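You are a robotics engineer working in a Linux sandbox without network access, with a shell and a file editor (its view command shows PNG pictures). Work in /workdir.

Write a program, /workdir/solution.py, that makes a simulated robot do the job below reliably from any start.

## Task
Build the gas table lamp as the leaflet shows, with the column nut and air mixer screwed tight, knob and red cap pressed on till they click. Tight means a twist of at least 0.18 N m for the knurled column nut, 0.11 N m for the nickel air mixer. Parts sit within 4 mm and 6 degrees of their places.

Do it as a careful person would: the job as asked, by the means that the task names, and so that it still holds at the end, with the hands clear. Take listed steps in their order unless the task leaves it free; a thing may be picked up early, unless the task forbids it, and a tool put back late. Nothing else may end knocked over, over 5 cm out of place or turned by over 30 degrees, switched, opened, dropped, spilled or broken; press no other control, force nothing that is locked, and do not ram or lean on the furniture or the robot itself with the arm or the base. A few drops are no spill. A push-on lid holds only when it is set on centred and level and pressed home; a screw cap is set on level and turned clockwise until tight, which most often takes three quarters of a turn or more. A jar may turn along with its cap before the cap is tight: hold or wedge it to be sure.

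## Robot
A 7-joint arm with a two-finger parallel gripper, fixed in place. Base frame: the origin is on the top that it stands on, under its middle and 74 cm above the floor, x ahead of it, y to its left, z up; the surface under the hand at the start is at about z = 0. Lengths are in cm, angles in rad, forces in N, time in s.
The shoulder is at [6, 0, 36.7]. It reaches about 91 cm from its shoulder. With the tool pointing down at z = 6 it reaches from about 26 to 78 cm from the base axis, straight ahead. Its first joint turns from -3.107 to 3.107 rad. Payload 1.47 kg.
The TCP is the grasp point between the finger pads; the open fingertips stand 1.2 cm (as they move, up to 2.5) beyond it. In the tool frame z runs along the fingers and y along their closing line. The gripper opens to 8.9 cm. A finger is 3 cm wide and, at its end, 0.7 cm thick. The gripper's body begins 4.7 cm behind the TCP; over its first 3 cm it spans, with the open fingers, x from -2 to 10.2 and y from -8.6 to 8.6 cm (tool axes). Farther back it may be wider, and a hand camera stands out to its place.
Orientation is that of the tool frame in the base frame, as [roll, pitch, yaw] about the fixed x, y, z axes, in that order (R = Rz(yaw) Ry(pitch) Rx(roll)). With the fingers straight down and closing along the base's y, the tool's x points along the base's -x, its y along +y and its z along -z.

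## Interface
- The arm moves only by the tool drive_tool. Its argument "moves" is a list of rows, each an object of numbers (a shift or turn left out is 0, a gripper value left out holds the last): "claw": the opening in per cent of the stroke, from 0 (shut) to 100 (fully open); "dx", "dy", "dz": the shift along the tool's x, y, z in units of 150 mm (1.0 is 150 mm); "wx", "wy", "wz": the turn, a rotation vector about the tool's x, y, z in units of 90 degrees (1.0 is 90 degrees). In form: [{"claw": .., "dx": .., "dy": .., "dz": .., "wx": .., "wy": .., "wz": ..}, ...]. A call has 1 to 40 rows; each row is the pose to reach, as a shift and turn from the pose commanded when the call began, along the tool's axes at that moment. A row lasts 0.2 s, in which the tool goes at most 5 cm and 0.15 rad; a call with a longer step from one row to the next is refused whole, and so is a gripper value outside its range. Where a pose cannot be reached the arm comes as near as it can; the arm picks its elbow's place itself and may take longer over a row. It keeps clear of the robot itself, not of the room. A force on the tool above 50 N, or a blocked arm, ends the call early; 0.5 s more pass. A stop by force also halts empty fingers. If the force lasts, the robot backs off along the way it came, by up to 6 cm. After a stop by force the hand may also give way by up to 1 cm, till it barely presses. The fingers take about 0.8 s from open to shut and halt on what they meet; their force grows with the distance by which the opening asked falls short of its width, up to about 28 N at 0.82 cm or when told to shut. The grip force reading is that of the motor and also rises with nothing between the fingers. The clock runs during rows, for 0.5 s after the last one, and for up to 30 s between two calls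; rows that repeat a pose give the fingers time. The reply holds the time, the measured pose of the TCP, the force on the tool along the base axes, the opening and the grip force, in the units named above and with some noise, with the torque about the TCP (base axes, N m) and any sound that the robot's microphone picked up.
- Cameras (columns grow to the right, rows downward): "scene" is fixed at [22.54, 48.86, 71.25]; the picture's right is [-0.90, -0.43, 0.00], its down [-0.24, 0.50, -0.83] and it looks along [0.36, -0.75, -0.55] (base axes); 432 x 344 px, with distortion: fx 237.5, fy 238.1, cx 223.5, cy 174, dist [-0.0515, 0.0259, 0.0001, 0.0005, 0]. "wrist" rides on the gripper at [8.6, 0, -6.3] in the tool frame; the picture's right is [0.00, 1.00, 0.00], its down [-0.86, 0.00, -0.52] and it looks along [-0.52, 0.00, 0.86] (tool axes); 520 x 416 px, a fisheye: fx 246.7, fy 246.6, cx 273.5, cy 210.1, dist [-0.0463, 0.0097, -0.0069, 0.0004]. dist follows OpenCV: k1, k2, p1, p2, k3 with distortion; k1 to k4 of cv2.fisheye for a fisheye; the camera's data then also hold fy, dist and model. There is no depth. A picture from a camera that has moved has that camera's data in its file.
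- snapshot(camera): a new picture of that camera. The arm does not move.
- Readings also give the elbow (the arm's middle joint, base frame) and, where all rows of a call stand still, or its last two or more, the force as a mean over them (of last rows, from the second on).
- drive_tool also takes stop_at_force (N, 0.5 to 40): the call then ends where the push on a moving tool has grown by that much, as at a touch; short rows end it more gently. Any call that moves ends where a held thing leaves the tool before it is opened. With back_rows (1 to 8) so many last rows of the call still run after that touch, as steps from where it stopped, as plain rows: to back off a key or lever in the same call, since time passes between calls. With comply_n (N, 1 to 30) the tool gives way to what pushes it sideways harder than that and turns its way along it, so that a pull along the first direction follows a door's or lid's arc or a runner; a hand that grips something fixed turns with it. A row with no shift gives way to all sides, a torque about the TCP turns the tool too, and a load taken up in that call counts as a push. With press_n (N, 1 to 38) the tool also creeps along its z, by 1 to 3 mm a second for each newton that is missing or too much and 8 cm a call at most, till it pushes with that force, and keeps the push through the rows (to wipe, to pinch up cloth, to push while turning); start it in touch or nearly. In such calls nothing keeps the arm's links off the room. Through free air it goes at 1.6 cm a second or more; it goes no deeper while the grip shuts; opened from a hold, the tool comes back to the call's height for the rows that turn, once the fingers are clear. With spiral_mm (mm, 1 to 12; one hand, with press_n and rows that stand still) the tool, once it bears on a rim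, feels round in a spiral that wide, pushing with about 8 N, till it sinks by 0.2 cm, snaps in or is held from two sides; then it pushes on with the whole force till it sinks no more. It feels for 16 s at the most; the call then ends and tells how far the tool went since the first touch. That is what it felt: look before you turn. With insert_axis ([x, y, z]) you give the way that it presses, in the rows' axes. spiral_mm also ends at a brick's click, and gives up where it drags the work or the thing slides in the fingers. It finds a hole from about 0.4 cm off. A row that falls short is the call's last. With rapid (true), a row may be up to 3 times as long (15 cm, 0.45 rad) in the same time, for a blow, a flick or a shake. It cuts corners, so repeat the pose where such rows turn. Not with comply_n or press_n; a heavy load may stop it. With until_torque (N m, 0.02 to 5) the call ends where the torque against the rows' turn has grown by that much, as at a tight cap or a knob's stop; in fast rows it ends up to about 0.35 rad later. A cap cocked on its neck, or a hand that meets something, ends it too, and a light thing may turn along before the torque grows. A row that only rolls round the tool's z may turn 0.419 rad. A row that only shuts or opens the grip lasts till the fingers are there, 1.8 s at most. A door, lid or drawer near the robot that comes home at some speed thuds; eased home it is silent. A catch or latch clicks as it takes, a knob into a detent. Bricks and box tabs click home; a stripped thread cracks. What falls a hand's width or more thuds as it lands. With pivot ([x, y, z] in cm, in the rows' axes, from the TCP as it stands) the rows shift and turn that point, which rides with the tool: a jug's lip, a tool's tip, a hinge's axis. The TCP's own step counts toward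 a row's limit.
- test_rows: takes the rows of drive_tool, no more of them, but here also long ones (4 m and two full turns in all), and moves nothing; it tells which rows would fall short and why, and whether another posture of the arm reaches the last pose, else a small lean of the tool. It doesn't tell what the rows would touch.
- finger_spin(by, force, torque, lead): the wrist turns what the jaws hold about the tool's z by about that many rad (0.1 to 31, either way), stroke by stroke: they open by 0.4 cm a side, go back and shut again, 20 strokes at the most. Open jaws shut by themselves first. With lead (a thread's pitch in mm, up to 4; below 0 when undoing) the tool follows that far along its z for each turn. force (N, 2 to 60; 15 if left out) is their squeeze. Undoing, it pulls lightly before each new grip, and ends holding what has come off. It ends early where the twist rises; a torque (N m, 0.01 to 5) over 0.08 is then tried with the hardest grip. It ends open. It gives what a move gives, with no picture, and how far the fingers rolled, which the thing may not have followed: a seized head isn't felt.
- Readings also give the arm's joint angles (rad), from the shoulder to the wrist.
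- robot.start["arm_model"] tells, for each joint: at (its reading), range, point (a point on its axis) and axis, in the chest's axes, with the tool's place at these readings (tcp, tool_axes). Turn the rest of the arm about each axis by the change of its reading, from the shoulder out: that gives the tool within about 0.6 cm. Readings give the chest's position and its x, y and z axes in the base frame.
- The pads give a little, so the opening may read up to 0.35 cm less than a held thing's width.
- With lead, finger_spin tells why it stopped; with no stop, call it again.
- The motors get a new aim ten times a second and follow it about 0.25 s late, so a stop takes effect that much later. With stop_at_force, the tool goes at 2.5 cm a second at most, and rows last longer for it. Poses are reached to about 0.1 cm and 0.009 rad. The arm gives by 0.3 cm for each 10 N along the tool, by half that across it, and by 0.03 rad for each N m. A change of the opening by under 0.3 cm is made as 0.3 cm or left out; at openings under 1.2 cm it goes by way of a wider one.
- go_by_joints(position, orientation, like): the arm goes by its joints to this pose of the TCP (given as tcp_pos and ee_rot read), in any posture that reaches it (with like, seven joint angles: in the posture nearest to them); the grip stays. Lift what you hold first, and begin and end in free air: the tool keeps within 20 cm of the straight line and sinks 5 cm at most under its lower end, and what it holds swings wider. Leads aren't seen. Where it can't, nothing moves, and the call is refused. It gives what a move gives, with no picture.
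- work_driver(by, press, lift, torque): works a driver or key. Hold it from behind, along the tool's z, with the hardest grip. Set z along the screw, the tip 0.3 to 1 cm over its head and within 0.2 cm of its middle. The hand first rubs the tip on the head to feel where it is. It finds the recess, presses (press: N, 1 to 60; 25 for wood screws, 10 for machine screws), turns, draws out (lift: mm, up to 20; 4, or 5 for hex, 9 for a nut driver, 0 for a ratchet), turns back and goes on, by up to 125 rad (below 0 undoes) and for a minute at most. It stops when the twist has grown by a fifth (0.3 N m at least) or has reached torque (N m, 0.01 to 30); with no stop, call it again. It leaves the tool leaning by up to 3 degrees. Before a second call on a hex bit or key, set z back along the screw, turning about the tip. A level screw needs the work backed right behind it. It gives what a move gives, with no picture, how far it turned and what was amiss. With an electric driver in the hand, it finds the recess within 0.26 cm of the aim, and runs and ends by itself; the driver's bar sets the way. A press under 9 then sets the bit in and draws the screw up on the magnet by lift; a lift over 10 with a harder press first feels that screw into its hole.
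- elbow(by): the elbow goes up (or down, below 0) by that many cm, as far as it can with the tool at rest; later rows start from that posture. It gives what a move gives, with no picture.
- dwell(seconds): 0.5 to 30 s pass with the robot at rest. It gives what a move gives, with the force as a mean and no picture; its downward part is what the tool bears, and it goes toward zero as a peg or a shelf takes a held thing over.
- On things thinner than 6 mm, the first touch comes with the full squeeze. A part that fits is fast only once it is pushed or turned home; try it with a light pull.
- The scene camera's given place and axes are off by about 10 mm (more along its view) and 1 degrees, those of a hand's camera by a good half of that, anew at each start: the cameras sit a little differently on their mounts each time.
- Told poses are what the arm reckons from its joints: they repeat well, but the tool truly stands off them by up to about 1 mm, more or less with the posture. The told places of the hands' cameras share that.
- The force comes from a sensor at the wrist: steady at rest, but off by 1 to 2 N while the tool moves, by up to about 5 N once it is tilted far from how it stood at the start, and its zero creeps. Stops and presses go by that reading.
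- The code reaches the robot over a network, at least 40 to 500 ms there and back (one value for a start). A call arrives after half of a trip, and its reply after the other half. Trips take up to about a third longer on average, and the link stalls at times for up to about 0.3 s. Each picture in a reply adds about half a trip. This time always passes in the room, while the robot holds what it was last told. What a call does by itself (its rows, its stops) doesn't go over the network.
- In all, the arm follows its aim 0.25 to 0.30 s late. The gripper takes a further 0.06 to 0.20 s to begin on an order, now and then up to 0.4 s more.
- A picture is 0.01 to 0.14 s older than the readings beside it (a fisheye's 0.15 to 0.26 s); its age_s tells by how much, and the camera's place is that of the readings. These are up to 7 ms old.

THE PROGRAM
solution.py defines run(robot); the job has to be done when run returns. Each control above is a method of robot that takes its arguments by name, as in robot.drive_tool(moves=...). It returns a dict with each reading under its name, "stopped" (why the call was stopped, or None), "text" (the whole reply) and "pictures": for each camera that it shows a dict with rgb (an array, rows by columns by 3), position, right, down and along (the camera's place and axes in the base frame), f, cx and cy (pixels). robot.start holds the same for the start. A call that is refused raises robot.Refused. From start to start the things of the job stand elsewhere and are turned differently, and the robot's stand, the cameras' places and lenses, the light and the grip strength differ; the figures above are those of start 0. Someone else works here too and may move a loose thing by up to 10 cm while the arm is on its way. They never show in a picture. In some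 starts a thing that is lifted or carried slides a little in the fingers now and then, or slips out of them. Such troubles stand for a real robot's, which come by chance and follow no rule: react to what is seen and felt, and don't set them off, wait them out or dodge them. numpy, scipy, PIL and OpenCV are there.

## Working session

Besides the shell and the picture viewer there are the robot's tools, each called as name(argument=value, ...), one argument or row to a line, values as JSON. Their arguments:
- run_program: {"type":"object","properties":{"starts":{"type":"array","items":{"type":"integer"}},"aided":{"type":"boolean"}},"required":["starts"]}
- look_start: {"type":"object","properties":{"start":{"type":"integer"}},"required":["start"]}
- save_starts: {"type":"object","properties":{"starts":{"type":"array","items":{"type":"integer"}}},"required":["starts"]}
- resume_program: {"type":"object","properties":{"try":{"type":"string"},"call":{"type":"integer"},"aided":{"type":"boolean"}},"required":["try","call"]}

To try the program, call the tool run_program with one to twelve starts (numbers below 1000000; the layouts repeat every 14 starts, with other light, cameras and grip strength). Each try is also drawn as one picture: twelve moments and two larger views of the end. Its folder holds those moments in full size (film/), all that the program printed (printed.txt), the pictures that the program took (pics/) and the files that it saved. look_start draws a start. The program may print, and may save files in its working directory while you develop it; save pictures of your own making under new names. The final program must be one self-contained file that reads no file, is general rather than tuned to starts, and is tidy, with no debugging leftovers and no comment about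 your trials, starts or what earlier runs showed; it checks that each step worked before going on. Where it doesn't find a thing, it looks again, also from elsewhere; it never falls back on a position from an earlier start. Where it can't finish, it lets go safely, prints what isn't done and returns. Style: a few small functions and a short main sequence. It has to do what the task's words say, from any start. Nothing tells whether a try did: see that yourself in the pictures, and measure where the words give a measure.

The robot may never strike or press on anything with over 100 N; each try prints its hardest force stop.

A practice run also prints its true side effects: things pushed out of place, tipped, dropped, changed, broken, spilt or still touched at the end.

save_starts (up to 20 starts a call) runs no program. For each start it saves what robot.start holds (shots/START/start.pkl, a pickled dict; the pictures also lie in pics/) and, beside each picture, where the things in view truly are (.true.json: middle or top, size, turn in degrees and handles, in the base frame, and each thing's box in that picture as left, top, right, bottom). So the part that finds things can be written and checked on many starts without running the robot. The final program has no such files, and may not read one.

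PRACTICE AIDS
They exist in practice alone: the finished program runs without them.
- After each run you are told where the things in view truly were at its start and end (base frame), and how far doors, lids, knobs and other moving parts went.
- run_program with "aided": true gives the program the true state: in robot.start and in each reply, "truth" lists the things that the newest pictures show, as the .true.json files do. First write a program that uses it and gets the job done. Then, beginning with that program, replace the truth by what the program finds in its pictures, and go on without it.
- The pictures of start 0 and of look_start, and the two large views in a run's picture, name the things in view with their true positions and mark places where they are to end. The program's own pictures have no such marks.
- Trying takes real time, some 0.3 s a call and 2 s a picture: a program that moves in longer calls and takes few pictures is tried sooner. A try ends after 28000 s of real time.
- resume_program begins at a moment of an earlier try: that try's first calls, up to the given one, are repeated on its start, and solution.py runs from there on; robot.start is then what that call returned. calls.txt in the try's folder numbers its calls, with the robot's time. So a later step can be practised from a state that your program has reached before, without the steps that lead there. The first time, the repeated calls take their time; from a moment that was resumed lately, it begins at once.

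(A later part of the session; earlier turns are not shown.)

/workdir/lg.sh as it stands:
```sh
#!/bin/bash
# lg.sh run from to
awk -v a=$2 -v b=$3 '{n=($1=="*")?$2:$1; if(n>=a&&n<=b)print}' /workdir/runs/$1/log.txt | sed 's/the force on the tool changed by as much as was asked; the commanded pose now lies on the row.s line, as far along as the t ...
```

```bash
cd /workdir && ./lg.sh 014_start3 50 100 330 | grep -v there; echo; grep -n -i "50 N\|backs\|above" runs/014_start9/log.txt | cut -c1-500
```

```text
 50 red cap:press t=108.2 [33.51 -32.05 6.49] [-3.141 -0.004 -1.037] F=[0.8 0.6 0.3] M=[-0.08 0.12 0.0] J=[-1.21 0.44 0.29 2.4 -0.38 0.34 0.46] g=0.0 22.6 stopped in row 7: FSTOP
* 50 red cap:press touch [-0.02 -0.06 -0.04]
 51 red cap:press t=109.4 [33.56 -32.09 6.47] [-3.141 -0.005 -1.037] F=[-0.2 1.3 6.9] M=[-0.06 0.14 0.0] J=[-1.2 0.44 0.29 2.4 -0.39 0.33 0.46] g=0.0 22.3 
* 51 red cap:press pressed [ 0.03 -0.1 -0.06] [-0.2 1.3 6.9] 0
 52 red cap:press t=110.6 [33.57 -32.12 6.44] [3.14 -0.004 -1.037] F=[-2.8 3.7 14.8] M=[0.03 0.23 0.0] J=[-1.2 0.45 0.29 2.4 -0.39 0.34 0.46] g=0.0 22.6 
* 52 red cap:press pressed [ 0.04 -0.13 -0.09] [-2.8 3.7 14.8] 0
 53 red cap:press t=111.8 [33.54 -32.07 6.35] [3.14 -0.004 -1.037] F=[-3.9 5.0 20.0] M=[0.1 0.26 -0.01] J=[-1.2 0.45 0.28 2.4 -0.39 0.34 0.46] g=0.0 21.9 heard: snap
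* 53 red cap:press pressed [ 0.01 -0.08 -0.18] [-3.9 5. 20. ] 1
 54 red cap:press t=114.4 [33.51 -32.0 9.51] [-3.141 -0.004 -1.037] F=[0.3 0.5 0.0] M=[-0.08 0.06 0.0] J=[-1.25 0.35 0.35 2.42 -0.3 0.41 0.4] g=0.0 22.8 
* 55 red cap:press check [ 33.54 -31.99 -0.18] 0.54 []
 56 knob:pick t=115.9 [33.54 -32.01 15.97] [-3.14 -0.005 -1.037] F=[0.5 0.2 0.4] M=[-0.04 0.08 0.0] J=[-1.31 0.15 0.44 2.42 -0.12 0.58 0.26] g=8.89 0.1 
 57 knob:pick t=118.9 [13.84 -66.21 15.93] [-3.14 -0.138 -0.865] F=[0.7 0.5 0.2] M=[-0.07 0.11 -0.01] J=[-1.69 0.8 0.29 1.44 -0.17 0.83 -0.52] g=8.89 0.1 
 59 knob:pick t=120.8 [19.21 -72.61 15.92] [3.14 -0.14 -0.866] F=[0.6 0.5 0.1] M=[-0.07 0.1 -0.02] J=[-1.52 1.13 0.26 0.83 -0.18 1.08 -0.48] g=3.76 0.0 
 60 knob:pick t=122.2 [19.26 -72.73 9.01] [3.14 -0.14 -0.866] F=[0.7 0.3 0.2] M=[-0.04 0.11 -0.01] J=[-1.51 1.25 0.24 0.81 -0.18 0.98 -0.49] g=3.76 0.1 
* 61 knob:pick -49.59 8 1.34 [ 19.38 -72.82 0.9 ] single [ 19.63 -72.99 0.9 ] 0.42 [ 19.49 -72.98 0.9 ] 0.21
 62 knob:pick t=124.8 [19.43 -72.89 5.55] [3.14 -0.14 -0.866] F=[0.5 0.2 0.2] M=[-0.05 0.08 -0.01] J=[-1.5 1.35 0.23 0.72 -0.18 0.97 -0.5] g=3.76 0.0 
 63 knob:pick t=126.4 [19.43 -72.94 5.1] [3.14 -0.14 -0.866] F=[0.8 0.3 0.5] M=[-0.04 0.12 -0.01] J=[-1.49 1.36 0.23 0.7 -0.18 0.97 -0.5] g=3.76 0.1 
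 64 knob:pick t=127.6 [19.43 -72.94 5.09] [3.14 -0.14 -0.866] F=[0.7 0.3 0.4] M=[-0.03 0.11 -0.01] J=[-1.49 1.36 0.23 0.7 -0.18 0.97 -0.5] g=2.6 28.2 
* 64 knob:pick gap 2.60 grip [-0.42 -0.02 4.17]
 65 knob:pick t=129.6 [19.38 -72.96 9.13] [3.14 -0.141 -0.866] F=[0.7 0.2 -0.1] M=[-0.03 0.1 -0.02] J=[-1.5 1.27 0.23 0.77 -0.17 1.0 -0.5] g=2.6 28.2 
 66 knob:put t=131.6 [19.3 -72.95 17.11] [3.14 -0.14 -0.866] F=[0.5 0.5 -0.1] M=[-0.06 0.08 -0.01] J=[-1.5 1.14 0.23 0.77 -0.15 1.12 -0.5] g=2.6 27.9 
 67 knob:put t=134.6 [30.38 -36.07 17.18] [3.14 -0.14 -0.976] F=[0.7 0.4 -0.2] M=[-0.05 0.11 -0.01] J=[-1.35 0.09 0.37 2.49 -0.08 0.42 0.06] g=2.6 27.6 
 69 knob:put t=136.1 [35.06 -43.18 17.22] [3.14 -0.14 -0.976] F=[0.7 0.8 -0.3] M=[-0.13 0.1 -0.01] J=[-1.35 0.34 0.38 2.17 -0.23 0.53 0.17] g=2.6 27.8 
 70 knob:put t=137.7 [34.99 -43.1 9.23] [3.14 -0.14 -0.976] F=[0.3 0.3 -0.2] M=[-0.04 0.05 0.0] J=[-1.26 0.53 0.26 2.16 -0.35 0.35 0.26] g=2.6 28.0 
* 71 knob:put -56.05 1.01 seen [-0.11 -0. -0.02] 0.22 gap 2.60 []
* 71 knob:put whole [ 35.19 -43.34 0. ] 0.50 mate [ 35.19 -43.35 0.03] 0.50 single [ 35.08 -43.24 0. ] 0.58 [ 35.19 -43.34 0. ] 0.49
 72 knob:lower t=139.1 [35.11 -43.23 7.64] [3.14 -0.14 -0.976] F=[0.4 0.5 0.1] M=[-0.07 0.06 -0.01] J=[-1.24 0.57 0.23 2.15 -0.37 0.32 0.27] g=2.6 28.1 
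 73 knob:lower t=143.5 [35.15 -43.32 6.29] [3.14 -0.141 -0.976] F=[-1.6 2.6 11.7] M=[0.1 0.16 -0.02] J=[-1.22 0.61 0.2 2.13 -0.38 0.29 0.28] g=2.6 27.7 
* 73 knob:lower down True [ 35.24 -43.47 2.1 ] [-1.6 2.6 11.7]
* 73 knob:lower rest [ 0.05 -0.12 0. ]
 74 knob:lower t=145.1 [35.14 -43.31 6.29] [3.14 -0.14 -0.976] F=[0.4 0.2 0.5] M=[-0.03 0.08 0.0] J=[-1.22 0.61 0.2 2.13 -0.38 0.29 0.28] g=3.56 0.0 
 75 knob:check t=146.8 [35.09 -43.2 9.28] [3.14 -0.14 -0.976] F=[0.7 0.5 0.1] M=[-0.07 0.11 -0.01] J=[-1.25 0.53 0.25 2.16 -0.34 0.35 0.25] g=3.56 0.1 
 76 knob:press t=148.6 [35.19 -43.32 8.96] [-3.14 -0.002 -0.978] F=[0.5 0.5 0.0] M=[-0.08 0.09 0.0] J=[-1.26 0.58 0.28 2.02 -0.28 0.57 0.19] g=0.0 22.7 
 77 knob:press t=149.8 [35.24 -43.35 7.93] [-3.14 -0.002 -0.978] F=[0.6 0.5 0.0] M=[-0.08 0.1 0.01] J=[-1.25 0.61 0.27 2.02 -0.29 0.55 0.2] g=0.0 23.0 
 78 knob:press t=151.9 [35.2 -43.38 7.6] [-3.14 -0.002 -0.978] F=[0.7 0.6 0.0] M=[-0.09 0.1 0.01] J=[-1.25 0.62 0.27 2.01 -0.29 0.55 0.2] g=0.0 22.7 stopped in row 7: FSTOP
* 78 knob:press touch [ 0.01 -0.03 0.05]
 79 knob:press t=153.1 [35.21 -43.39 7.59] [-3.14 0.0 -0.976] F=[-0.8 2.8 6.5] M=[0.05 0.21 0.0] J=[-1.25 0.62 0.27 2.01 -0.29 0.55 0.2] g=0.0 22.0 
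* 79 knob:press pressed [ 0.02 -0.04 0.04] [-0.8 2.8 6.5] 0
 80 knob:press t=154.2 [35.22 -43.41 7.56] [-3.14 0.0 -0.978] F=[-2.1 4.3 12.1] M=[0.11 0.26 0.0] J=[-1.25 0.62 0.27 2.01 -0.29 0.55 0.2] g=0.0 21.7 
* 80 knob:press pressed [ 0.03 -0.06 0.01] [-2.1 4.3 12.1] 0
 81 knob:press t=155.4 [35.26 -43.37 7.48] [-3.14 0.002 -0.976] F=[-3.3 5.7 15.9] M=[0.2 0.3 0.01] J=[-1.24 0.62 0.26 2.01 -0.29 0.55 0.2] g=0.0 21.4 
* 81 knob:press pressed [ 0.07 -0.02 -0.07] [-3.3 5.7 15.9] 0
 82 knob:press t=156.5 [35.19 -43.36 7.1] [-3.14 0.005 -0.977] F=[0.9 0.5 0.5] M=[-0.07 0.13 0.0] J=[-1.24 0.63 0.26 2.0 -0.29 0.55 0.2] g=0.0 22.9 heard: snap | stops so far: 1 the hardest at 50 N | stopped in row 3: the force on the tool passed its limit at 50 N (the readings are from after the stop); the commanded pose is now
* 82 knob:press pressed [ 0. -0.01 -0.45] [0.9 0.5 0.5] 1
 83 knob:press t=157.7 [35.21 -43.37 7.09] [-3.14 0.004 -0.977] F=[-1.3 3.4 7.2] M=[-0.02 0.16 -0.01] J=[-1.24 0.63 0.26 2.0 -0.29 0.54 0.2] g=0.0 21.7 stops so far: 1 the hardest at 50 N
* 83 knob:press pressed [ 0.02 -0.02 -0.46] [-1.3 3.4 7.2] 1
 84 knob:press t=158.8 [35.22 -43.38 7.09] [-3.141 0.005 -0.977] F=[-3.0 6.1 13.4] M=[0.04 0.24 0.0] J=[-1.24 0.63 0.26 2.0 -0.29 0.55 0.2] g=0.0 21.9 stops so far: 1 the hardest at 50 N
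* 84 knob:press pressed [ 0.03 -0.03 -0.46] [-3. 6.1 13.4] 1
 85 knob:press t=160.0 [35.23 -43.39 7.09] [3.142 0.007 -0.977] F=[-4.9 8.4 20.0] M=[0.18 0.31 -0.01] J=[-1.24 0.63 0.26 2.0 -0.29 0.55 0.2] g=0.0 22.0 stops so far: 1 the hardest at 50 N
* 85 knob:press pressed [ 0.04 -0.04 -0.46] [-4.9 8.4 20. ] 1
 86 knob:press t=162.8 [35.22 -43.39 10.53] [-3.14 0.003 -0.978] F=[0.2 0.8 -0.4] M=[-0.11 0.04 0.0] J=[-1.25 0.55 0.28 2.02 -0.26 0.61 0.17] g=0.0 22.7 stops so far: 1 the hardest at 50 N
* 87 knob:press check [ 35.27 -43.3 -0.53] 0.27 []
 88 foot cover:pick t=164.1 [35.18 -43.3 16.0] [-3.14 0.001 -0.979] F=[0.4 1.1 0.1] M=[-0.15 0.07 0.01] J=[-1.28 0.43 0.31 2.02 -0.19 0.73 0.13] g=7.83 0.0 stops so far: 1 the hardest at 50 N
 89 foot cover:pick t=166.7 [18.31 -18.99 16.03] [3.142 0.002 -1.002] F=[0.6 0.7 0.0] M=[-0.11 0.09 0.01] J=[-1.22 -0.56 0.32 3.08 0.29 0.63 -0.18] g=8.89 0.0 stops so far: 1 the hardest at 50 N
 91 foot cover:pick t=169.0 [19.81 -21.51 16.1] [3.142 0.002 -1.002] F=[0.4 0.7 0.1] M=[-0.1 0.06 0.01] J=[-1.26 -0.42 0.33 2.98 0.25 0.57 -0.17] g=7.0 0.0 stops so far: 1 the hardest at 50 N
 92 foot cover:pick t=170.6 [19.79 -21.52 6.97] [3.142 0.002 -1.003] F=[0.7 0.5 0.1] M=[-0.08 0.11 0.01] J=[-1.33 0.1 0.23 2.97 -0.33 0.07 0.23] g=7.0 0.0 stops so far: 1 the hardest at 50 N
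* 93 foot cover:pick -57.35 0 1.17 [ 19.77 -21.48 0.9 ] single [ 19.83 -21.52 0.9 ] 0.72 [ 19.83 -21.52 0.9 ] 0.65
 94 foot cover:pick t=173.3 [19.84 -21.52 3.74] [3.142 0.002 -1.002] F=[0.6 0.7 0.1] M=[-0.1 0.09 0.01] J=[-1.0 0.3 -0.13 2.92 -0.48 -0.09 0.36] g=7.0 0.1 stops so far: 1 the hardest at 50 N
 95 foot cover:pick t=174.9 [19.82 -21.53 3.26] [3.142 0.002 -1.002] F=[0.7 0.5 0.0] M=[-0.09 0.1 0.01] J=[-0.97 0.33 -0.15 2.92 -0.48 -0.11 0.36] g=7.0 0.1 stops so far: 1 the hardest at 50 N
 96 foot cover:pick t=176.6 [19.83 -21.54 3.26] [3.142 0.002 -1.002] F=[0.3 -0.1 2.4] M=[-0.08 0.08 -0.01] J=[-0.97 0.33 -0.16 2.92 -0.47 -0.11 0.36] g=5.72 27.7 stops so far: 1 the hardest at 50 N
* 96 foot cover:pick gap 5.72 grip [-0. -0.02 2.36]
 97 foot cover:pick t=178.8 [19.87 -21.49 7.19] [3.142 0.002 -1.002] F=[0.6 0.8 -0.2] M=[-0.12 0.1 0.01] J=[-1.36 0.09 0.27 2.97 -0.3 0.08 0.21] g=4.16 2.1 stops so far: 1 the hardest at 50 N | stopped in row 7: the held thing left the tool; the commanded pose is now the measured one

85:   80 knob:press t=157.6 [25.56, -44.55, 7.02] [3.138, 0.009, -1.157] F=[-0.6, 1.0, 2.0] M=[-0.02, 0.01, -0.01] J=[-1.25, 0.54, 0.09, 2.16, -0.11, 0.46, 0.08] g=0.0 22.4 heard: snap | stops so far: 1, the hardest at 50 N | stopped in row 3: the force on the tool passed its limit at 50 N (the readings are from after the stop); the commanded pose is now the measured one
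87:   81 knob:press t=158.9 [25.58, -44.57, 7.01] [3.138, 0.005, -1.157] F=[-1.5, 3.3, 7.4] M=[0.01, 0.01, -0.01] J=[-1.25, 0.54, 0.09, 2.16, -0.11, 0.46, 0.08] g=0.0 21.9 stops so far: 1, the hardest at 50 N
89:   82 knob:press t=160.2 [25.59, -44.58, 7.01] [3.138, 0.007, -1.157] F=[-3.0, 6.1, 14.2] M=[0.13, 0.03, -0.01] J=[-1.25, 0.54, 0.09, 2.16, -0.11, 0.46, 0.08] g=0.0 21.9 stops so far: 1, the hardest at 50 N
91:   83 knob:press t=161.4 [25.59, -44.59, 7.01] [3.138, 0.009, -1.157] F=[-4.3, 9.4, 21.3] M=[0.2, 0.09, -0.01] J=[-1.25, 0.54, 0.09, 2.15, -0.11, 0.46, 0.08] g=0.0 21.8 stops so far: 1, the hardest at 50 N
93:   84 knob:press t=164.3 [25.52, -44.68, 10.57] [3.138, 0.007, -1.157] F=[0.1, -0.1, 0.0] M=[0.01, 0.02, -0.01] J=[-1.26, 0.45, 0.1, 2.17, -0.09, 0.54, 0.07] g=0.0 22.5 stops so far: 1, the hardest at 50 N
95:   86 foot cover:pick t=166.1 [25.48, -44.67, 15.99] [3.138, 0.01, -1.157] F=[0.1, 0.0, 0.0] M=[-0.01, 0.02, 0.0] J=[-1.26, 0.32, 0.1, 2.16, -0.06, 0.68, 0.04] g=8.89 0.1 stops so far: 1, the hardest at 50 N
96:   87 foot cover:pick t=168.6 [15.13, -20.67, 15.94] [-3.142, 0.0, -1.131] F=[0.2, -0.3, 0.0] M=[0.04, 0.02, -0.01] J=[-1.24, -0.55, 0.12, 3.09, 0.11, 0.61, -0.1] g=8.89 0.0 stops so far: 1, the hardest at 50 N
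97:   89 foot cover:pick t=170.4 [16.73, -22.79, 15.92] [-3.142, 0.0, -1.131] F=[-0.1, 0.0, 0.2] M=[0.0, -0.01, -0.01] J=[-1.24, -0.42, 0.13, 3.0, 0.1, 0.56, -0.07] g=7.0 0.0 stops so far: 1, the hardest at 50 N
98:   90 foot cover:pick t=172.1 [16.7, -22.79, 6.88] [-3.142, 0.0, -1.129] F=[0.1, -0.1, 0.0] M=[0.01, 0.01, -0.01] J=[-1.25, 0.1, 0.08, 2.99, -0.13, 0.05, 0.08] g=7.0 0.1 stops so far: 1, the hardest at 50 N
101:   92 foot cover:pick t=174.9 [16.87, -22.72, 3.67] [-3.142, 0.0, -1.131] F=[0.1, 0.0, -0.1] M=[0.0, 0.01, -0.01] J=[-1.11, 0.29, -0.06, 2.95, -0.16, -0.11, 0.12] g=7.0 0.0 stops so far: 1, the hardest at 50 N
102:   93 foot cover:pick t=176.6 [16.87, -22.72, 3.16] [-3.142, 0.0, -1.131] F=[0.1, -0.2, 0.1] M=[0.01, 0.01, -0.01] J=[-1.11, 0.33, -0.06, 2.94, -0.16, -0.13, 0.12] g=7.0 0.1 stops so far: 1, the hardest at 50 N
103:   94 foot cover:pick t=178.4 [16.87, -22.72, 3.16] [-3.14, 0.0, -1.131] F=[0.0, -0.1, 0.2] M=[0.01, 0.0, -0.02] J=[-1.11, 0.33, -0.06, 2.94, -0.16, -0.13, 0.12] g=5.81 27.8 stops so far: 1, the hardest at 50 N
105:   95 foot cover:pick t=180.5 [16.78, -22.73, 7.21] [-3.14, 0.0, -1.131] F=[-0.1, 0.0, -0.6] M=[0.0, -0.01, -0.02] J=[-1.27, 0.08, 0.11, 3.0, -0.11, 0.07, 0.08] g=5.81 28.2 stops so far: 1, the hardest at 50 N
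106:   96 foot cover:put t=181.8 [16.79, -22.62, 16.0] [-3.14, 0.0, -1.129] F=[0.5, 0.0, -0.8] M=[-0.01, 0.06, -0.01] J=[-1.33, -0.43, 0.26, 3.0, 0.2, 0.57, -0.13] g=5.81 27.8 stops so far: 1, the hardest at 50 N
107:   97 foot cover:put t=183.5 [22.74, -29.81, 16.01] [-3.14, 0.002, -1.263] F=[0.1, 0.0, -0.7] M=[0.0, 0.02, 0.0] J=[-1.4, -0.09, 0.35, 2.7, 0.07, 0.53, 0.15] g=5.81 27.7 stops so far: 1, the hardest at 50 N
108:   99 foot cover:put t=185.2 [25.8, -38.47, 15.97] [3.141, 0.003, -1.271] F=[0.2, 0.4, -0.7] M=[-0.06, 0.01, -0.01] J=[-1.4, 0.18, 0.3, 2.38, -0.09, 0.6, 0.24] g=5.81 28.2 stops so far: 1, the hardest at 50 N
109:   100 foot cover:put t=186.4 [25.87, -38.42, 14.46] [-3.141, 0.0, -1.27] F=[0.2, -0.2, -0.7] M=[0.03, 0.02, -0.01] J=[-1.39, 0.22, 0.29, 2.38, -0.12, 0.55, 0.26] g=5.81 28.3 stops so far: 1, the hardest at 50 N
112:   102 foot cover:lower t=188.2 [25.9, -38.52, 12.87] [-3.141, 0.0, -1.27] F=[0.1, 0.1, -0.7] M=[-0.02, 0.01, -0.01] J=[-1.38, 0.26, 0.27, 2.38, -0.14, 0.51, 0.28] g=5.81 28.2 stops so far: 1, the hardest at 50 N
113:   103 foot cover:lower t=195.4 [25.86, -38.55, 5.81] [-3.141, 0.0, -1.27] F=[-0.1, 0.0, -0.5] M=[-0.01, -0.02, 0.0] J=[-1.34, 0.47, 0.2, 2.36, -0.28, 0.33, 0.38] g=5.81 27.7 stops so far: 1, the hardest at 50 N
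116:   104 foot cover:lower t=196.7 [25.86, -38.55, 5.82] [-3.141, 0.0, -1.27] F=[-0.1, 0.2, 0.1] M=[-0.03, -0.03, -0.01] J=[-1.34, 0.47, 0.2, 2.36, -0.28, 0.33, 0.38] g=6.79 0.1 stops so far: 1, the hardest at 50 N
117:   105 foot cover:check t=200.0 [25.89, -38.49, 16.2] [-3.141, 0.0, -1.27] F=[0.1, 0.1, -0.3] M=[-0.02, 0.0, -0.01] J=[-1.41, 0.17, 0.31, 2.38, -0.09, 0.6, 0.24] g=6.79 0.0 stops so far: 1, the hardest at 50 N
119:   107 spindle:pick t=202.5 [14.18, -45.04, 16.06] [-3.14, -0.002, -1.377] F=[0.1, 0.2, 0.1] M=[-0.03, 0.01, -0.01] J=[-1.62, 0.24, 0.23, 2.29, -0.09, 0.62, 0.05] g=8.89 0.1 stops so far: 1, the hardest at 50 N
120:   109 spindle:pick t=204.1 [16.3, -54.06, 16.03] [-3.14, 0.002, -1.382] F=[0.0, -0.2, 0.2] M=[0.02, -0.02, -0.02] J=[-1.55, 0.49, 0.19, 1.9, -0.12, 0.77, 0.08] g=3.67 0.1 stops so far: 1, the hardest at 50 N
121:   110 spindle:pick t=205.8 [16.35, -54.05, 7.88] [-3.139, -0.002, -1.382] F=[-0.1, -0.2, 0.2] M=[0.02, -0.02, 0.0] J=[-1.54, 0.66, 0.17, 1.9, -0.18, 0.59, 0.12] g=3.67 0.0 stops so far: 1, the hardest at 50 N
124:   112 spindle:pick t=208.6 [16.35, -53.99, 4.47] [-3.139, -0.002, -1.382] F=[0.1, -0.2, 0.3] M=[0.02, 0.02, -0.01] J=[-1.52, 0.74, 0.14, 1.88, -0.19, 0.53, 0.13] g=3.67 0.1 stops so far: 1, the hardest at 50 N
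125:   113 spindle:pick t=210.3 [16.41, -53.92, 3.96] [-3.139, 0.0, -1.382] F=[0.1, -0.3, 0.2] M=[0.05, 0.0, 0.0] J=[-1.52, 0.75, 0.14, 1.88, -0.19, 0.52, 0.13] g=3.67 0.0 stops so far: 1, the hardest at 50 N
126:   114 spindle:pick t=211.6 [16.4, -53.93, 3.98] [-3.138, 0.0, -1.382] F=[0.0, 0.0, 0.4] M=[0.03, 0.04, 0.0] J=[-1.52, 0.75, 0.14, 1.88, -0.19, 0.52, 0.13] g=2.45 27.9 stops so far: 1, the hardest at 50 N
128:   115 spindle:pick t=213.7 [16.42, -53.96, 8.01] [-3.138, -0.002, -1.382] F=[0.1, -0.2, -0.8] M=[0.03, -0.01, -0.01] J=[-1.53, 0.66, 0.15, 1.9, -0.17, 0.59, 0.11] g=2.45 27.6 stops so far: 1, the hardest at 50 N
129:   116 spindle:put t=215.2 [16.47, -53.94, 16.08] [-3.139, 0.0, -1.382] F=[-0.1, -0.1, -0.5] M=[0.01, -0.02, -0.01] J=[-1.54, 0.48, 0.17, 1.9, -0.11, 0.76, 0.08] g=2.45 28.0 stops so far: 1, the hardest at 50 N
130:   117 spindle:put t=217.4 [21.29, -30.45, 16.06] [3.14, -0.004, -1.094] F=[0.1, -0.1, -0.8] M=[0.01, 0.01, -0.01] J=[-1.44, -0.1, 0.35, 2.71, 0.07, 0.53, -0.06] g=2.45 28.0 stops so far: 1, the hardest at 50 N
131:   119 spindle:put t=219.5 [25.84, -38.4, 15.22] [3.14, 0.002, -1.093] F=[-0.1, -0.1, -0.5] M=[0.01, -0.03, -0.01] J=[-1.42, 0.2, 0.32, 2.38, -0.12, 0.58, 0.09] g=2.45 28.7 stops so far: 1, the hardest at 50 N
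< truncated lines 95-286 >
....1 stops so far: 1, the hardest at 50 N
413:   365 chimney:pick t=854.0 [38.13, -62.31, 15.79] [3.14, 0.0, -1.096] F=[-0.1, -0.4, 0.1] M=[0.06, 0.0, -0.01] J=[-0.87, 1.1, -0.47, 0.92, 0.45, 1.21, -0.17] g=5.6 0.1 stops so far: 1, the hardest at 50 N
416:   367 chimney:pick t=857.4 [38.07, -62.5, 11.28] [3.14, 0.0, -1.096] F=[-0.3, -0.4, 0.1] M=[0.06, -0.03, 0.0] J=[-0.88, 1.17, -0.46, 0.91, 0.46, 1.14, -0.18] g=5.6 0.1 stops so far: 1, the hardest at 50 N
417:   368 chimney:pick t=859.1 [38.1, -62.5, 10.77] [3.14, 0.0, -1.096] F=[-0.2, -0.3, -0.1] M=[0.05, -0.02, 0.0] J=[-0.88, 1.18, -0.45, 0.91, 0.46, 1.14, -0.17] g=5.6 0.0 stops so far: 1, the hardest at 50 N
418:   369 chimney:pick t=861.0 [38.09, -62.51, 10.78] [3.14, 0.0, -1.096] F=[-0.1, -0.4, 0.2] M=[0.07, -0.01, 0.0] J=[-0.88, 1.18, -0.45, 0.91, 0.46, 1.14, -0.17] g=4.44 28.1 stops so far: 1, the hardest at 50 N
420:   370 chimney:pick t=863.0 [38.08, -62.5, 14.74] [3.14, 0.0, -1.096] F=[-0.1, -0.5, -1.1] M=[0.08, -0.01, -0.01] J=[-0.88, 1.12, -0.46, 0.91, 0.44, 1.2, -0.17] g=4.44 27.7 stops so far: 1, the hardest at 50 N
421:   371 chimney:put t=865.7 [37.31, -61.09, 33.44] [3.14, 0.0, -1.096] F=[0.0, -0.1, -0.7] M=[0.01, 0.0, -0.01] J=[-0.97, 1.0, -0.45, 0.54, 0.38, 1.64, -0.1] g=4.44 28.0 stops so far: 1, the hardest at 50 N
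422:   372 chimney:put t=869.5 [21.26, -30.52, 33.45] [3.138, -0.002, -1.096] F=[0.0, -0.2, -0.7] M=[0.03, 0.01, 0.0] J=[-0.48, -0.53, -0.54, 2.44, -0.29, 1.18, 0.25] g=4.44 28.2 stops so far: 1, the hardest at 50 N
423:   374 chimney:put t=871.5 [25.91, -38.52, 33.48] [3.138, -0.002, -1.096] F=[0.0, -0.2, -0.9] M=[0.03, 0.01, 0.0] J=[-0.39, -0.16, -0.67, 2.15, -0.11, 1.11, 0.09] g=4.44 27.9 stops so far: 1, the hardest at 50 N
426:   376 chimney:lower t=874.3 [26.04, -38.38, 27.41] [3.138, -0.002, -1.096] F=[0.0, -0.3, -0.5] M=[0.04, 0.0, 0.0] J=[-0.39, -0.08, -0.69, 2.27, -0.06, 0.93, 0.06] g=4.44 27.5 stops so far: 1, the hardest at 50 N
427:   377 chimney:lower t=875.4 [26.17, -38.39, 26.66] [3.14, -0.002, -1.096] F=[-0.3, -0.2, -0.8] M=[0.04, -0.04, -0.01] J=[-0.39, -0.06, -0.69, 2.28, -0.05, 0.91, 0.05] g=4.44 27.9 stops so far: 1, the hardest at 50 N
428:   378 chimney:lower t=876.5 [26.06, -38.31, 26.6] [3.138, 0.0, -1.096] F=[0.0, -0.5, -0.6] M=[0.08, -0.01, -0.01] J=[-0.39, -0.06, -0.69, 2.28, -0.05, 0.91, 0.05] g=4.44 28.0 stops so far: 1, the hardest at 50 N
429:   379 chimney:lower t=877.6 [26.13, -38.47, 26.66] [3.138, -0.002, -1.096] F=[0.0, -0.5, -0.5] M=[0.08, 0.0, -0.01] J=[-0.39, -0.06, -0.69, 2.27, -0.05, 0.91, 0.04] g=4.44 27.8 stops so far: 1, the hardest at 50 N
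430:   380 chimney:lower t=882.1 [26.08, -38.48, 24.97] [3.14, 0.0, -1.096] F=[0.0, -0.2, 0.6] M=[0.07, 0.02, 0.0] J=[-0.39, -0.02, -0.69, 2.3, -0.02, 0.86, 0.02] g=4.44 27.5 stops so far: 1, the hardest at 50 N | stopped in row 19: the force on the tool changed by as much as was asked; the commanded pose now lies on the row's line, as far along as the tool got
432:   381 chimney:lower t=883.0 [26.09, -38.48, 24.97] [3.14, 0.0, -1.096] F=[-0.1, -0.2, 0.3] M=[0.07, 0.0, 0.0] J=[-0.39, -0.02, -0.69, 2.3, -0.02, 0.86, 0.02] g=4.44 27.4 stops so far: 1, the hardest at 50 N
434:   382 chimney:lower t=884.0 [26.09, -38.49, 24.97] [3.14, 0.0, -1.087] F=[-0.1, -0.2, -0.1] M=[0.03, -0.01, -0.01] J=[-0.39, -0.02, -0.69, 2.3, -0.02, 0.86, 0.01] g=5.35 0.1 stops so far: 1, the hardest at 50 N
435:   383 chimney:check t=886.1 [26.06, -38.47, 29.48] [3.14, 0.0, -1.087] F=[-0.1, -0.3, -0.1] M=[0.05, 0.0, -0.01] J=[-0.39, -0.1, -0.68, 2.23, -0.08, 1.0, 0.06] g=5.35 0.1 stops so far: 1, the hardest at 50 N
437:   385 shade:pick t=888.1 [26.04, -38.45, 30.0] [3.14, 0.0, -1.096] F=[-0.2, -0.5, -0.1] M=[0.07, -0.02, -0.01] J=[-0.4, -0.11, -0.68, 2.22, -0.09, 1.01, 0.07] g=8.86 0.0 stops so far: 1, the hardest at 50 N
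438:   386 shade:pick t=890.6 [27.45, -6.92, 29.99] [3.137, 0.0, -0.286] F=[-0.1, -0.4, -0.1] M=[0.06, -0.01, -0.01] J=[-0.13, -0.92, -0.15, 2.82, -0.13, 1.24, 0.11] g=8.86 0.0 stops so far: 1, the hardest at 50 N
439:   387 shade:pick t=892.5 [27.52, -6.9, 16.08] [-3.135, -0.004, -0.288] F=[0.0, -0.2, -0.1] M=[0.03, 0.0, 0.0] J=[-0.16, -0.57, -0.23, 3.09, -0.2, 0.62, 0.1] g=8.86 0.0 stops so far: 1, the hardest at 50 N
440:   389 shade:pick t=893.9 [34.3, -8.38, 16.03] [-3.135, 0.0, -0.286] F=[-0.3, -0.2, 0.2] M=[0.05, -0.04, -0.01] J=[-0.07, -0.25, -0.25, 2.86, -0.11, 0.53, 0.07] g=6.37 0.0 stops so far: 1, the hardest at 50 N
441:   390 shade:pick t=895.2 [34.24, -8.41, 12.42] [3.14, -0.005, -0.286] F=[0.2, -0.2, 0.0] M=[0.04, 0.04, 0.0] J=[-0.05, -0.1, -0.26, 2.88, -0.08, 0.36, 0.05] g=6.37 0.1 stops so far: 1, the hardest at 50 N
444:   392 shade:pick t=898.1 [34.4, -8.45, 9.1] [3.14, -0.005, -0.288] F=[-0.1, -0.1, 0.2] M=[0.03, 0.01, -0.01] J=[-0.03, 0.07, -0.24, 2.86, 0.07, 0.21, -0.05] g=6.37 0.0 stops so far: 1, the hardest at 50 N
445:   393 shade:pick t=899.8 [34.42, -8.43, 8.51] [3.14, -0.005, -0.288] F=[0.0, -0.5, 0.2] M=[0.07, 0.01, -0.01] J=[-0.03, 0.1, -0.23, 2.86, 0.11, 0.18, -0.08] g=6.37 0.1 stops so far: 1, the hardest at 50 N
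446:   394 shade:pick t=901.6 [34.42, -8.42, 8.6] [-3.142, 0.002, -0.286] F=[0.4, -0.3, -0.1] M=[0.06, -0.06, -0.03] J=[-0.03, 0.09, -0.23, 2.85, 0.11, 0.2, -0.08] g=5.35 27.5 stops so far: 1, the hardest at 50 N
448:   395 shade:pick t=903.7 [34.36, -8.42, 12.55] [-3.142, 0.002, -0.286] F=[0.1, -0.3, -1.4] M=[0.04, 0.01, 0.0] J=[-0.04, -0.1, -0.26, 2.87, -0.07, 0.37, 0.05] g=5.35 27.1 stops so far: 1, the hardest at 50 N
449:   396 shade:put t=905.7 [34.37, -8.45, 34.69] [3.14, 0.003, -0.286] F=[0.1, -0.5, -1.6] M=[0.07, 0.01, -0.01] J=[-0.05, -0.64, -0.2, 2.53, -0.13, 1.24, 0.12] g=5.35 27.3 stops so far: 1, the hardest at 50 N
450:   397 shade:put t=908.2 [21.3, -30.45, 34.66] [-3.136, 0.003, -1.094] F=[0.3, -0.4, -1.2] M=[0.07, 0.05, 0.0] J=[-0.47, -0.54, -0.55, 2.41, -0.28, 1.22, 0.24] g=5.35 27.8 stops so far: 1, the hardest at 50 N
451:   399 shade:put t=910.2 [26.04, -38.4, 34.66] [3.14, 0.0, -1.094] F=[0.0, -0.2, -1.5] M=[0.02, 0.0, -0.01] J=[-0.38, -0.17, -0.67, 2.13, -0.12, 1.15, 0.1] g=5.35 27.5 stops so far: 1, the hardest at 50 N
454:   401 shade:lower t=912.7 [25.99, -38.42, 28.78] [-3.141, 0.0, -1.094] F=[-0.1, -0.4, -1.3] M=[0.06, -0.01, -0.01] J=[-0.38, -0.1, -0.69, 2.24, -0.08, 0.98, 0.06] g=5.35 27.2 stops so far: 1, the hardest at 50 N
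455:   402 shade:lower t=913.8 [26.02, -38.49, 28.02] [-3.141, 0.0, -1.094] F=[0.0, -0.2, -1.4] M=[0.03, 0.0, -0.01] J=[-0.38, -0.08, -0.7, 2.25, -0.07, 0.95, 0.05] g=5.35 27.9 stops so far: 1, the hardest at 50 N
456:   403 shade:lower t=920.6 [26.02, -38.54, 22.98] [-3.141, 0.0, -1.094] F=[-0.1, -0.1, 0.4] M=[0.01, -0.01, 0.0] J=[-0.39, 0.03, -0.7, 2.32, 0.02, 0.8, -0.01] g=5.35 27.4 stops so far: 1, the hardest at 50 N | stopped in row 31: the force on the tool changed by as much as was asked; the commanded pose now lies on the row's line, as far along as the tool got
458:   404 shade:lower t=921.5 [26.03, -38.54, 22.98] [-3.141, 0.0, -1.094] F=[-0.1, -0.3, 0.1] M=[0.07, 0.01, 0.0] J=[-0.39, 0.03, -0.7, 2.32, 0.02, 0.8, -0.01] g=5.35 27.8 stops so far: 1, the hardest at 50 N
460:   405 shade:lower t=923.1 [26.02, -38.54, 22.97] [-3.141, 0.0, -1.094] F=[-0.1, -0.3, 0.1] M=[0.04, -0.02, 0.0] J=[-0.39, 0.03, -0.7, 2.32, 0.02, 0.8, -0.01] g=6.19 0.1 stops so far: 1, the hardest at 50 N
461:   406 shade:check t=925.6 [26.02, -38.54, 29.28] [-3.141, 0.0, -1.094] F=[-0.1, -0.4, -0.3] M=[0.06, -0.01, 0.0] J=[-0.39, -0.1, -0.69, 2.23, -0.08, 0.99, 0.07] g=6.19 0.0 stops so far: 1, the hardest at 50 N
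463:   408 shade crown:pick t=928.2 [26.01, -38.5, 29.99] [3.14, 0.0, -1.094] F=[0.0, -0.3, -0.1] M=[0.05, 0.01, -0.01] J=[-0.39, -0.11, -0.68, 2.22, -0.09, 1.01, 0.07] g=8.89 0.1 stops so far: 1, the hardest at 50 N
464:   409 shade crown:pick t=930.1 [29.95, -16.27, 29.97] [3.141, -0.003, -0.81] F=[-0.1, -0.4, 0.0] M=[0.06, -0.02, 0.0] J=[-0.28, -0.64, -0.29, 2.67, -0.19, 1.1, 0.39] g=8.89 0.1 stops so far: 1, the hardest at 50 N
465:   410 shade crown:pick t=932.0 [29.99, -16.3, 16.03] [-3.138, -0.002, -0.812] F=[0.0, -0.2, 0.1] M=[0.04, 0.0, 0.0] J=[-0.26, -0.28, -0.38, 2.88, -0.2, 0.54, 0.35] g=8.89 0.0 stops so far: 1, the hardest at 50 N
466:   412 shade crown:pick t=933.6 [36.73, -22.63, 16.0] [-3.138, 0.002, -0.812] F=[-0.1, -0.2, -0.1] M=[0.03, -0.01, 0.0] J=[-0.2, 0.03, -0.43, 2.56, 0.03, 0.55, 0.15] g=7.07 0.2 stops so far: 1, the hardest at 50 N
467:   413 shade crown:pick t=935.3 [36.65, -22.66, 6.72] [-3.138, -0.002, -0.812] F=[0.0, -0.5, -0.2] M=[0.08, -0.01, 0.01] J=[-0.3, 0.35, -0.27, 2.55, 0.37, 0.27, -0.1] g=7.07 0.0 stops so far: 1, the hardest at 50 N
470:   415 shade crown:pick t=937.9 [36.8, -22.71, 3.71] [-3.138, -0.002, -0.812] F=[0.0, -0.3, 0.0] M=[0.06, 0.0, 0.0] J=[-0.38, 0.46, -0.18, 2.51, 0.44, 0.19, -0.16] g=7.07 0.1 stops so far: 1, the hardest at 50 N
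471:   416 shade crown:pick t=939.6 [36.82, -22.72, 3.22] [-3.138, -0.002, -0.812] F=[-0.2, -0.4, -0.1] M=[0.07, -0.03, 0.0] J=[-0.39, 0.48, -0.16, 2.51, 0.45, 0.18, -0.17] g=7.07 0.0 stops so far: 1, the hardest at 50 N
472:   417 shade crown:pick t=941.5 [36.83, -22.72, 3.23] [3.138, 0.002, -0.805] F=[-0.3, -0.2, 0.1] M=[0.08, -0.04, 0.01] J=[-0.37, 0.48, -0.18, 2.5, 0.44, 0.18, -0.16] g=5.92 27.2 stops so far: 1, the hardest at 50 N
474:   418 shade crown:pick t=943.5 [36.79, -22.72, 7.2] [3.136, 0.002, -0.807] F=[-0.4, -0.4, -1.0] M=[0.06, -0.05, -0.01] J=[-0.27, 0.34, -0.3, 2.54, 0.34, 0.29, -0.08] g=5.92 27.6 stops so far: 1, the hardest at 50 N
475:   419 shade crown:put t=945.6 [36.74, -22.68, 29.97] [3.136, 0.002, -0.807] F=[-0.2, 0.0, -0.7] M=[0.0, -0.03, -0.01] J=[-0.16, -0.29, -0.44, 2.39, -0.15, 1.02, 0.29] g=5.92 27.2 stops so far: 1, the hardest at 50 N
476:   420 shade crown:put t=947.7 [21.45, -30.49, 29.98] [3.14, 0.0, -1.085] F=[0.2, -0.3, -0.9] M=[0.05, 0.03, 0.0] J=[-0.44, -0.5, -0.6, 2.51, -0.31, 1.07, 0.25] g=5.92 27.6 stops so far: 1, the hardest at 50 N
477:   422 shade crown:put t=949.7 [26.14, -38.43, 29.29] [3.14, 0.0, -1.085] F=[0.1, -0.2, -0.8] M=[0.03, 0.02, 0.0] J=[-0.33, -0.11, -0.74, 2.23, -0.09, 0.99, 0.07] g=5.92 27.5 stops so far: 1, the hardest at 50 N
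480:   424 shade crown:lower t=951.5 [25.98, -38.42, 27.76] [3.141, 0.0, -1.085] F=[0.0, -0.2, -0.8] M=[0.03, 0.01, 0.0] J=[-0.33, -0.08, -0.75, 2.26, -0.07, 0.95, 0.05] g=5.92 27.0 stops so far: 1, the hardest at 50 N
481:   425 shade crown:lower t=957.4 [26.02, -38.53, 23.54] [3.14, 0.0, -1.085] F=[-0.6, 0.2, 3.3] M=[0.07, 0.06, -0.01] J=[-0.33, 0.01, -0.76, 2.31, 0.01, 0.82, -0.01] g=5.92 27.7 stops so far: 1, the hardest at 50 N
484:   426 shade crown:lower t=958.4 [26.03, -38.51, 23.34] [3.14, 0.0, -1.085] F=[-0.1, -0.3, 0.0] M=[0.04, -0.02, 0.0] J=[-0.33, 0.02, -0.76, 2.32, 0.01, 0.81, -0.02] g=6.89 0.0 stops so far: 1, the hardest at 50 N
485:   427 shade crown:check t=960.7 [25.97, -38.45, 28.69] [3.14, 0.0, -1.085] F=[-0.1, -0.3, -0.3] M=[0.04, -0.01, 0.0] J=[-0.34, -0.1, -0.74, 2.24, -0.08, 0.97, 0.06] g=6.89 0.0 stops so far: 1, the hardest at 50 N
487:   429 smoke cowl:pick t=963.7 [26.04, -38.42, 30.0] [3.14, 0.0, -1.085] F=[0.1, -0.2, -0.1] M=[0.02, 0.01, -0.01] J=[-0.34, -0.12, -0.73, 2.22, -0.1, 1.01, 0.07] g=8.89 0.1 stops so far: 1, the hardest at 50 N
488:   430 smoke cowl:pick t=965.4 [29.19, -45.86, 29.98] [3.14, 0.0, -1.096] F=[0.0, -0.4, -0.1] M=[0.06, -0.01, 0.0] J=[-0.4, 0.23, -0.76, 1.91, 0.18, 1.07, -0.13] g=8.89 0.2 stops so far: 1, the hardest at 50 N
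489:   432 smoke cowl:pick t=967.2 [33.83, -53.86, 29.97] [3.14, 0.0, -1.098] F=[-0.2, -0.2, -0.1] M=[0.04, -0.02, -0.01] J=[-0.6, 0.58, -0.67, 1.45, 0.37, 1.24, -0.21] g=2.59 0.2 stops so far: 1, the hardest at 50 N
490:   433 smoke cowl:pick t=969.5 [33.83, -53.84, 9.09] [3.14, -0.002, -1.098] F=[0.0, -0.2, -0.2] M=[0.04, 0.0, 0.0] J=[-0.66, 0.87, -0.54, 1.61, 0.56, 0.82, -0.33] g=2.59 0.1 stops so far: 1, the hardest at 50 N
493:   435 smoke cowl:pick t=972.1 [33.87, -53.93, 6.15] [3.14, -0.002, -1.098] F=[0.0, -0.1, -0.2] M=[0.03, 0.0, 0.0] J=[-0.68, 0.93, -0.5, 1.59, 0.58, 0.78, -0.34] g=2.59 0.1 stops so far: 1, the hardest at 50 N
494:   436 smoke cowl:pick t=973.8 [33.82, -53.94, 5.63] [3.14, 0.0, -1.098] F=[0.0, -0.2, 0.2] M=[0.04, 0.0, 0.01] J=[-0.68, 0.94, -0.5, 1.58, 0.58, 0.77, -0.34] g=2.59 0.1 stops so far: 1, the hardest at 50 N
495:   437 smoke cowl:pick t=975.1 [33.84, -53.91, 5.61] [-3.14, 0.002, -1.093] F=[0.1, -0.3, 0.1] M=[0.06, 0.01, 0.0] J=[-0.69, 0.94, -0.5, 1.58, 0.58, 0.78, -0.35] g=1.4 27.9 stops so far: 1, the hardest at 50 N
497:   438 smoke cowl:pick t=977.2 [33.84, -53.96, 9.63] [-3.14, 0.002, -1.093] F=[0.0, -0.3, -0.7] M=[0.06, 0.01, -0.01] J=[-0.65, 0.87, -0.56, 1.6, 0.57, 0.84, -0.34] g=1.4 28.1 stops so far: 1, the hardest at 50 N
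498:   439 smoke cowl:put t=979.2 [33.71, -53.95, 31.67] [-3.14, 0.004, -1.094] F=[-0.3, -0.3, -0.6] M=[0.06, -0.06, -0.01] J=[-0.6, 0.57, -0.68, 1.41, 0.36, 1.29, -0.21] g=1.4 28.0 stops so far: 1, the hardest at 50 N
499:   440 smoke cowl:put t=981.4 [21.4, -30.46, 31.65] [3.142, 0.0, -1.093] F=[-0.1, -0.1, -0.8] M=[0.04, -0.02, 0.0] J=[-0.4, -0.53, -0.63, 2.47, -0.34, 1.14, 0.28] g=1.4 28.0 stops so far: 1, the hardest at 50 N
500:   441 smoke cowl:put t=982.6 [21.42, -30.5, 31.68] [3.142, 0.0, -1.093] F=[-0.1, -0.5, -0.5] M=[0.09, -0.01, 0.0] J=[-0.4, -0.53, -0.63, 2.47, -0.34, 1.14, 0.28] g=1.4 28.1 stops so far: 1, the hardest at 50 N
501:   443 smoke cowl:put t=984.7 [26.04, -38.41, 31.75] [3.142, 0.0, -1.084] F=[0.1, -0.2, -0.3] M=[0.04, 0.01, -0.01] J=[-0.27, -0.15, -0.78, 2.19, -0.12, 1.07, 0.09] g=1.4 27.8 stops so far: 1, the hardest at 50 N
504:   445 smoke cowl:lower t=986.5 [26.03, -38.49, 30.11] [3.142, 0.002, -1.084] F=[0.2, -0.1, -0.5] M=[0.04, 0.02, 0.0] J=[-0.27, -0.13, -0.79, 2.22, -0.1, 1.02, 0.08] g=1.4 28.0 stops so far: 1, the hardest at 50 N
505:   446 smoke cowl:lower t=990.5 [26.04, -38.52, 28.99] [-3.14, -0.004, -1.084] F=[0.0, -0.2, 0.8] M=[0.01, 0.0, -0.01] J=[-0.28, -0.11, -0.8, 2.24, -0.09, 0.98, 0.07] g=1.4 28.1 stops so far: 1, the hardest at 50 N | stopped in row 17: the force on the tool changed by as much as was asked; the commanded pose now lies on the row's line, as far along as the tool got
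507:   447 smoke cowl:lower t=991.4 [26.04, -38.53, 28.99] [-3.14, -0.004, -1.084] F=[-0.1, -0.2, 0.7] M=[0.02, -0.02, 0.0] J=[-0.28, -0.11, -0.8, 2.24, -0.09, 0.98, 0.07] g=1.4 28.3 stops so far: 1, the hardest at 50 N
509:   448 smoke cowl:lower t=992.7 [26.04, -38.52, 28.99] [-3.14, -0.004, -1.084] F=[0.1, -0.5, -0.1] M=[0.08, 0.01, 0.0] J=[-0.28, -0.11, -0.8, 2.24, -0.09, 0.98, 0.07] g=2.34 0.1 stops so far: 1, the hardest at 50 N
510:   449 smoke cowl:check t=994.5 [26.03, -38.52, 31.96] [-3.14, -0.004, -1.084] F=[0.1, -0.3, -0.3] M=[0.05, 0.01, -0.01] J=[-0.28, -0.16, -0.78, 2.19, -0.12, 1.07, 0.09] g=2.34 0.0 stops so far: 1, the hardest at 50 N
```

```bash
cd /workdir && for r in 1 9 4; do echo $r; grep -v '^\*' runs/014_start$r/log.txt | sed -E 's/^ *([0-9]+) (.*) t=.*J=\[([^]]*)\].*/\1 \2 \3/' | awk 'NR%14==0' | tr -d ','; done; grep -c unwound runs/014_start*/log.txt
```

```text
1
23  -1.08 1.17 -0.4 0.56 0.37 1.45 -0.09
43 red cap:lower -0.67 0.42 -0.07 2.57 0.41 -0.13 -0.12
59 knob:pick -1.17 1.17 -0.44 0.82 0.42 1.01 0.04
76 knob:check -0.72 0.5 -0.26 2.23 0.46 0.23 -0.35
93 foot cover:pick -0.92 0.32 0.13 2.87 0.74 -0.06 -0.56
110 spindle:pick -0.64 0.39 -0.68 2.17 0.39 0.7 -0.27
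128 spindle:check -0.36 0.36 -0.58 2.23 0.33 0.64 -0.24
147 china ball:lower -0.41 0.55 -0.5 2.21 0.54 0.5 -0.38
165 collar:put -0.29 0.34 -0.66 2.22 0.34 0.68 -0.24
183 column nut:pick -1.06 1.23 -0.58 0.97 0.62 1.09 -0.07
201 air mixer:pick -0.83 0.79 -0.42 1.72 0.45 0.73 -0.28
218 air mixer:lower -0.16 0.46 -0.79 2.22 0.56 0.66 1.76
237 shutter ring:lower -0.52 0.28 -0.42 2.23 0.17 0.66 -0.13
254 mixing tube:pick -1.18 1.33 0.02 0.76 0.59 0.59 -1.01
271 mixing tube:check -0.66 0.08 -0.12 2.34 2.37 -0.13 -2.24
9
25 red cap:pick -1.39 0.79 -0.02 1.43 0.14 0.73 -0.5
43 red cap:lower -0.87 0.41 -0.2 2.67 -0.32 -0.14 0.48
60 knob:pick -1.43 1.33 -0.01 0.75 0.01 0.92 -0.01
76 knob:press -1.26 0.52 0.09 2.16 -0.11 0.46 0.08
93 foot cover:pick -1.11 0.33 -0.06 2.94 -0.16 -0.13 0.12
112 spindle:pick -1.52 0.74 0.14 1.88 -0.19 0.53 0.13
129 china ball:pick -1.44 0.18 0.34 2.38 -0.11 0.6 0.08
147 china ball:lower -1.32 0.41 0.2 2.37 -0.23 0.38 0.18
165 collar:put -1.39 0.2 0.29 2.38 -0.1 0.56 0.07
183 column nut:put -1.47 0.92 0.09 1.15 -0.08 1.07 0.04
200 air mixer:pick -1.14 0.27 -0.13 2.22 0.06 0.66 -0.06
218 air mixer:lower -0.2 0.36 -0.87 2.35 0.48 0.62 1.78
237 shutter ring:lower -0.56 0.18 -0.53 2.37 0.16 0.62 -0.12
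254 mixing tube:pick -0.97 1.29 -0.39 0.85 0.41 0.65 0.05
272 gallery:pick -0.24 -0.24 -0.64 2.81 -0.28 0.55 0.2
289 gallery:lower -0.14 0.23 -0.94 2.36 0.31 0.67 -0.23
306 burner head:put -0.99 -0.28 -0.12 2.65 -0.04 0.77 0.02
325 mantle:pick -1.19 1.42 -0.15 0.69 0.2 0.77 -0.07
343 shade carrier:pick -0.17 0.01 -0.4 3.01 0.02 0.47 -0.02
360 shade carrier:check -0.47 0.3 -0.69 1.91 0.17 1.36 -0.13
379 chimney:lower -0.39 -0.06 -0.69 2.27 -0.05 0.91 0.04
396 shade:put -0.05 -0.64 -0.2 2.53 -0.13 1.24 0.12
415 shade crown:pick -0.38 0.46 -0.18 2.51 0.44 0.19 -0.16
433 smoke cowl:pick -0.66 0.87 -0.54 1.61 0.56 0.82 -0.33
4
25 red cap:pick -1.44 0.82 0.09 1.33 -0.08 1.0 -0.93
43 red cap:lower -1.16 0.43 0.29 2.52 -0.52 0.24 -1.18
60 knob:pick -1.42 1.11 0.1 1.02 -0.11 1.02 -0.83
77 knob:press -1.1 0.45 0.15 2.22 -0.15 0.48 0.11
94 foot cover:pick -0.83 0.32 -0.15 2.99 -0.28 -0.17 0.2
112 spindle:pick -1.37 0.54 0.08 2.12 -0.09 0.48 0.07
130 china ball:pick -0.9 0.81 -0.08 1.35 0.07 0.99 2.02
148 china ball:check -1.09 0.18 0.23 2.42 -0.08 0.55 0.06
167 collar:lower -1.09 0.3 0.21 2.42 -0.14 0.44 0.1
188 column nut:pick -1.37 0.85 0.05 1.09 -0.04 1.2 0.02
208 column nut:lower -1.16 0.25 0.28 2.42 -0.14 0.49 0.11
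225 air mixer:put -0.6 0.47 -0.59 2.01 0.37 0.78 -0.26
243 shutter ring:pick -0.8 0.82 -0.45 1.71 0.5 0.73 -0.31
261 mixing tube:pick -0.29 0.1 -0.56 2.4 0.08 0.66 -0.06
279 mixing tube:lower -0.26 -0.02 -0.6 2.6 -0.02 0.35 0.01
296 gallery:put -0.22 -0.37 -0.66 2.66 -0.31 0.8 0.23
315 burner head:pick -0.86 1.1 -0.54 1.33 0.64 0.88 -0.33
333 mantle:pick -0.95 1.18 -0.47 0.94 0.58 1.0 -0.6
350 mantle:check -0.15 -0.22 -0.69 2.46 -0.26 0.73 0.37
369 shade carrier:lower -0.13 0.37 -0.77 2.11 0.28 1.06 -0.22
386 chimney:put -0.18 -0.59 -0.59 2.46 -0.33 1.21 0.3
403 shade:pick 0.09 -0.55 -0.32 3.07 -0.29 0.61 0.18
421 shade:lower -0.05 -0.15 -0.79 2.3 -0.13 0.95 0.1
438 shade crown:pick -0.14 0.36 -0.3 2.51 0.35 0.3 0.44
457 smoke cowl:pick -0.48 0.87 -0.56 1.75 0.66 0.72 -0.41
runs/014_start1/log.txt:1
runs/014_start3/log.txt:0
runs/014_start4/log.txt:0
runs/014_start9/log.txt:2
```

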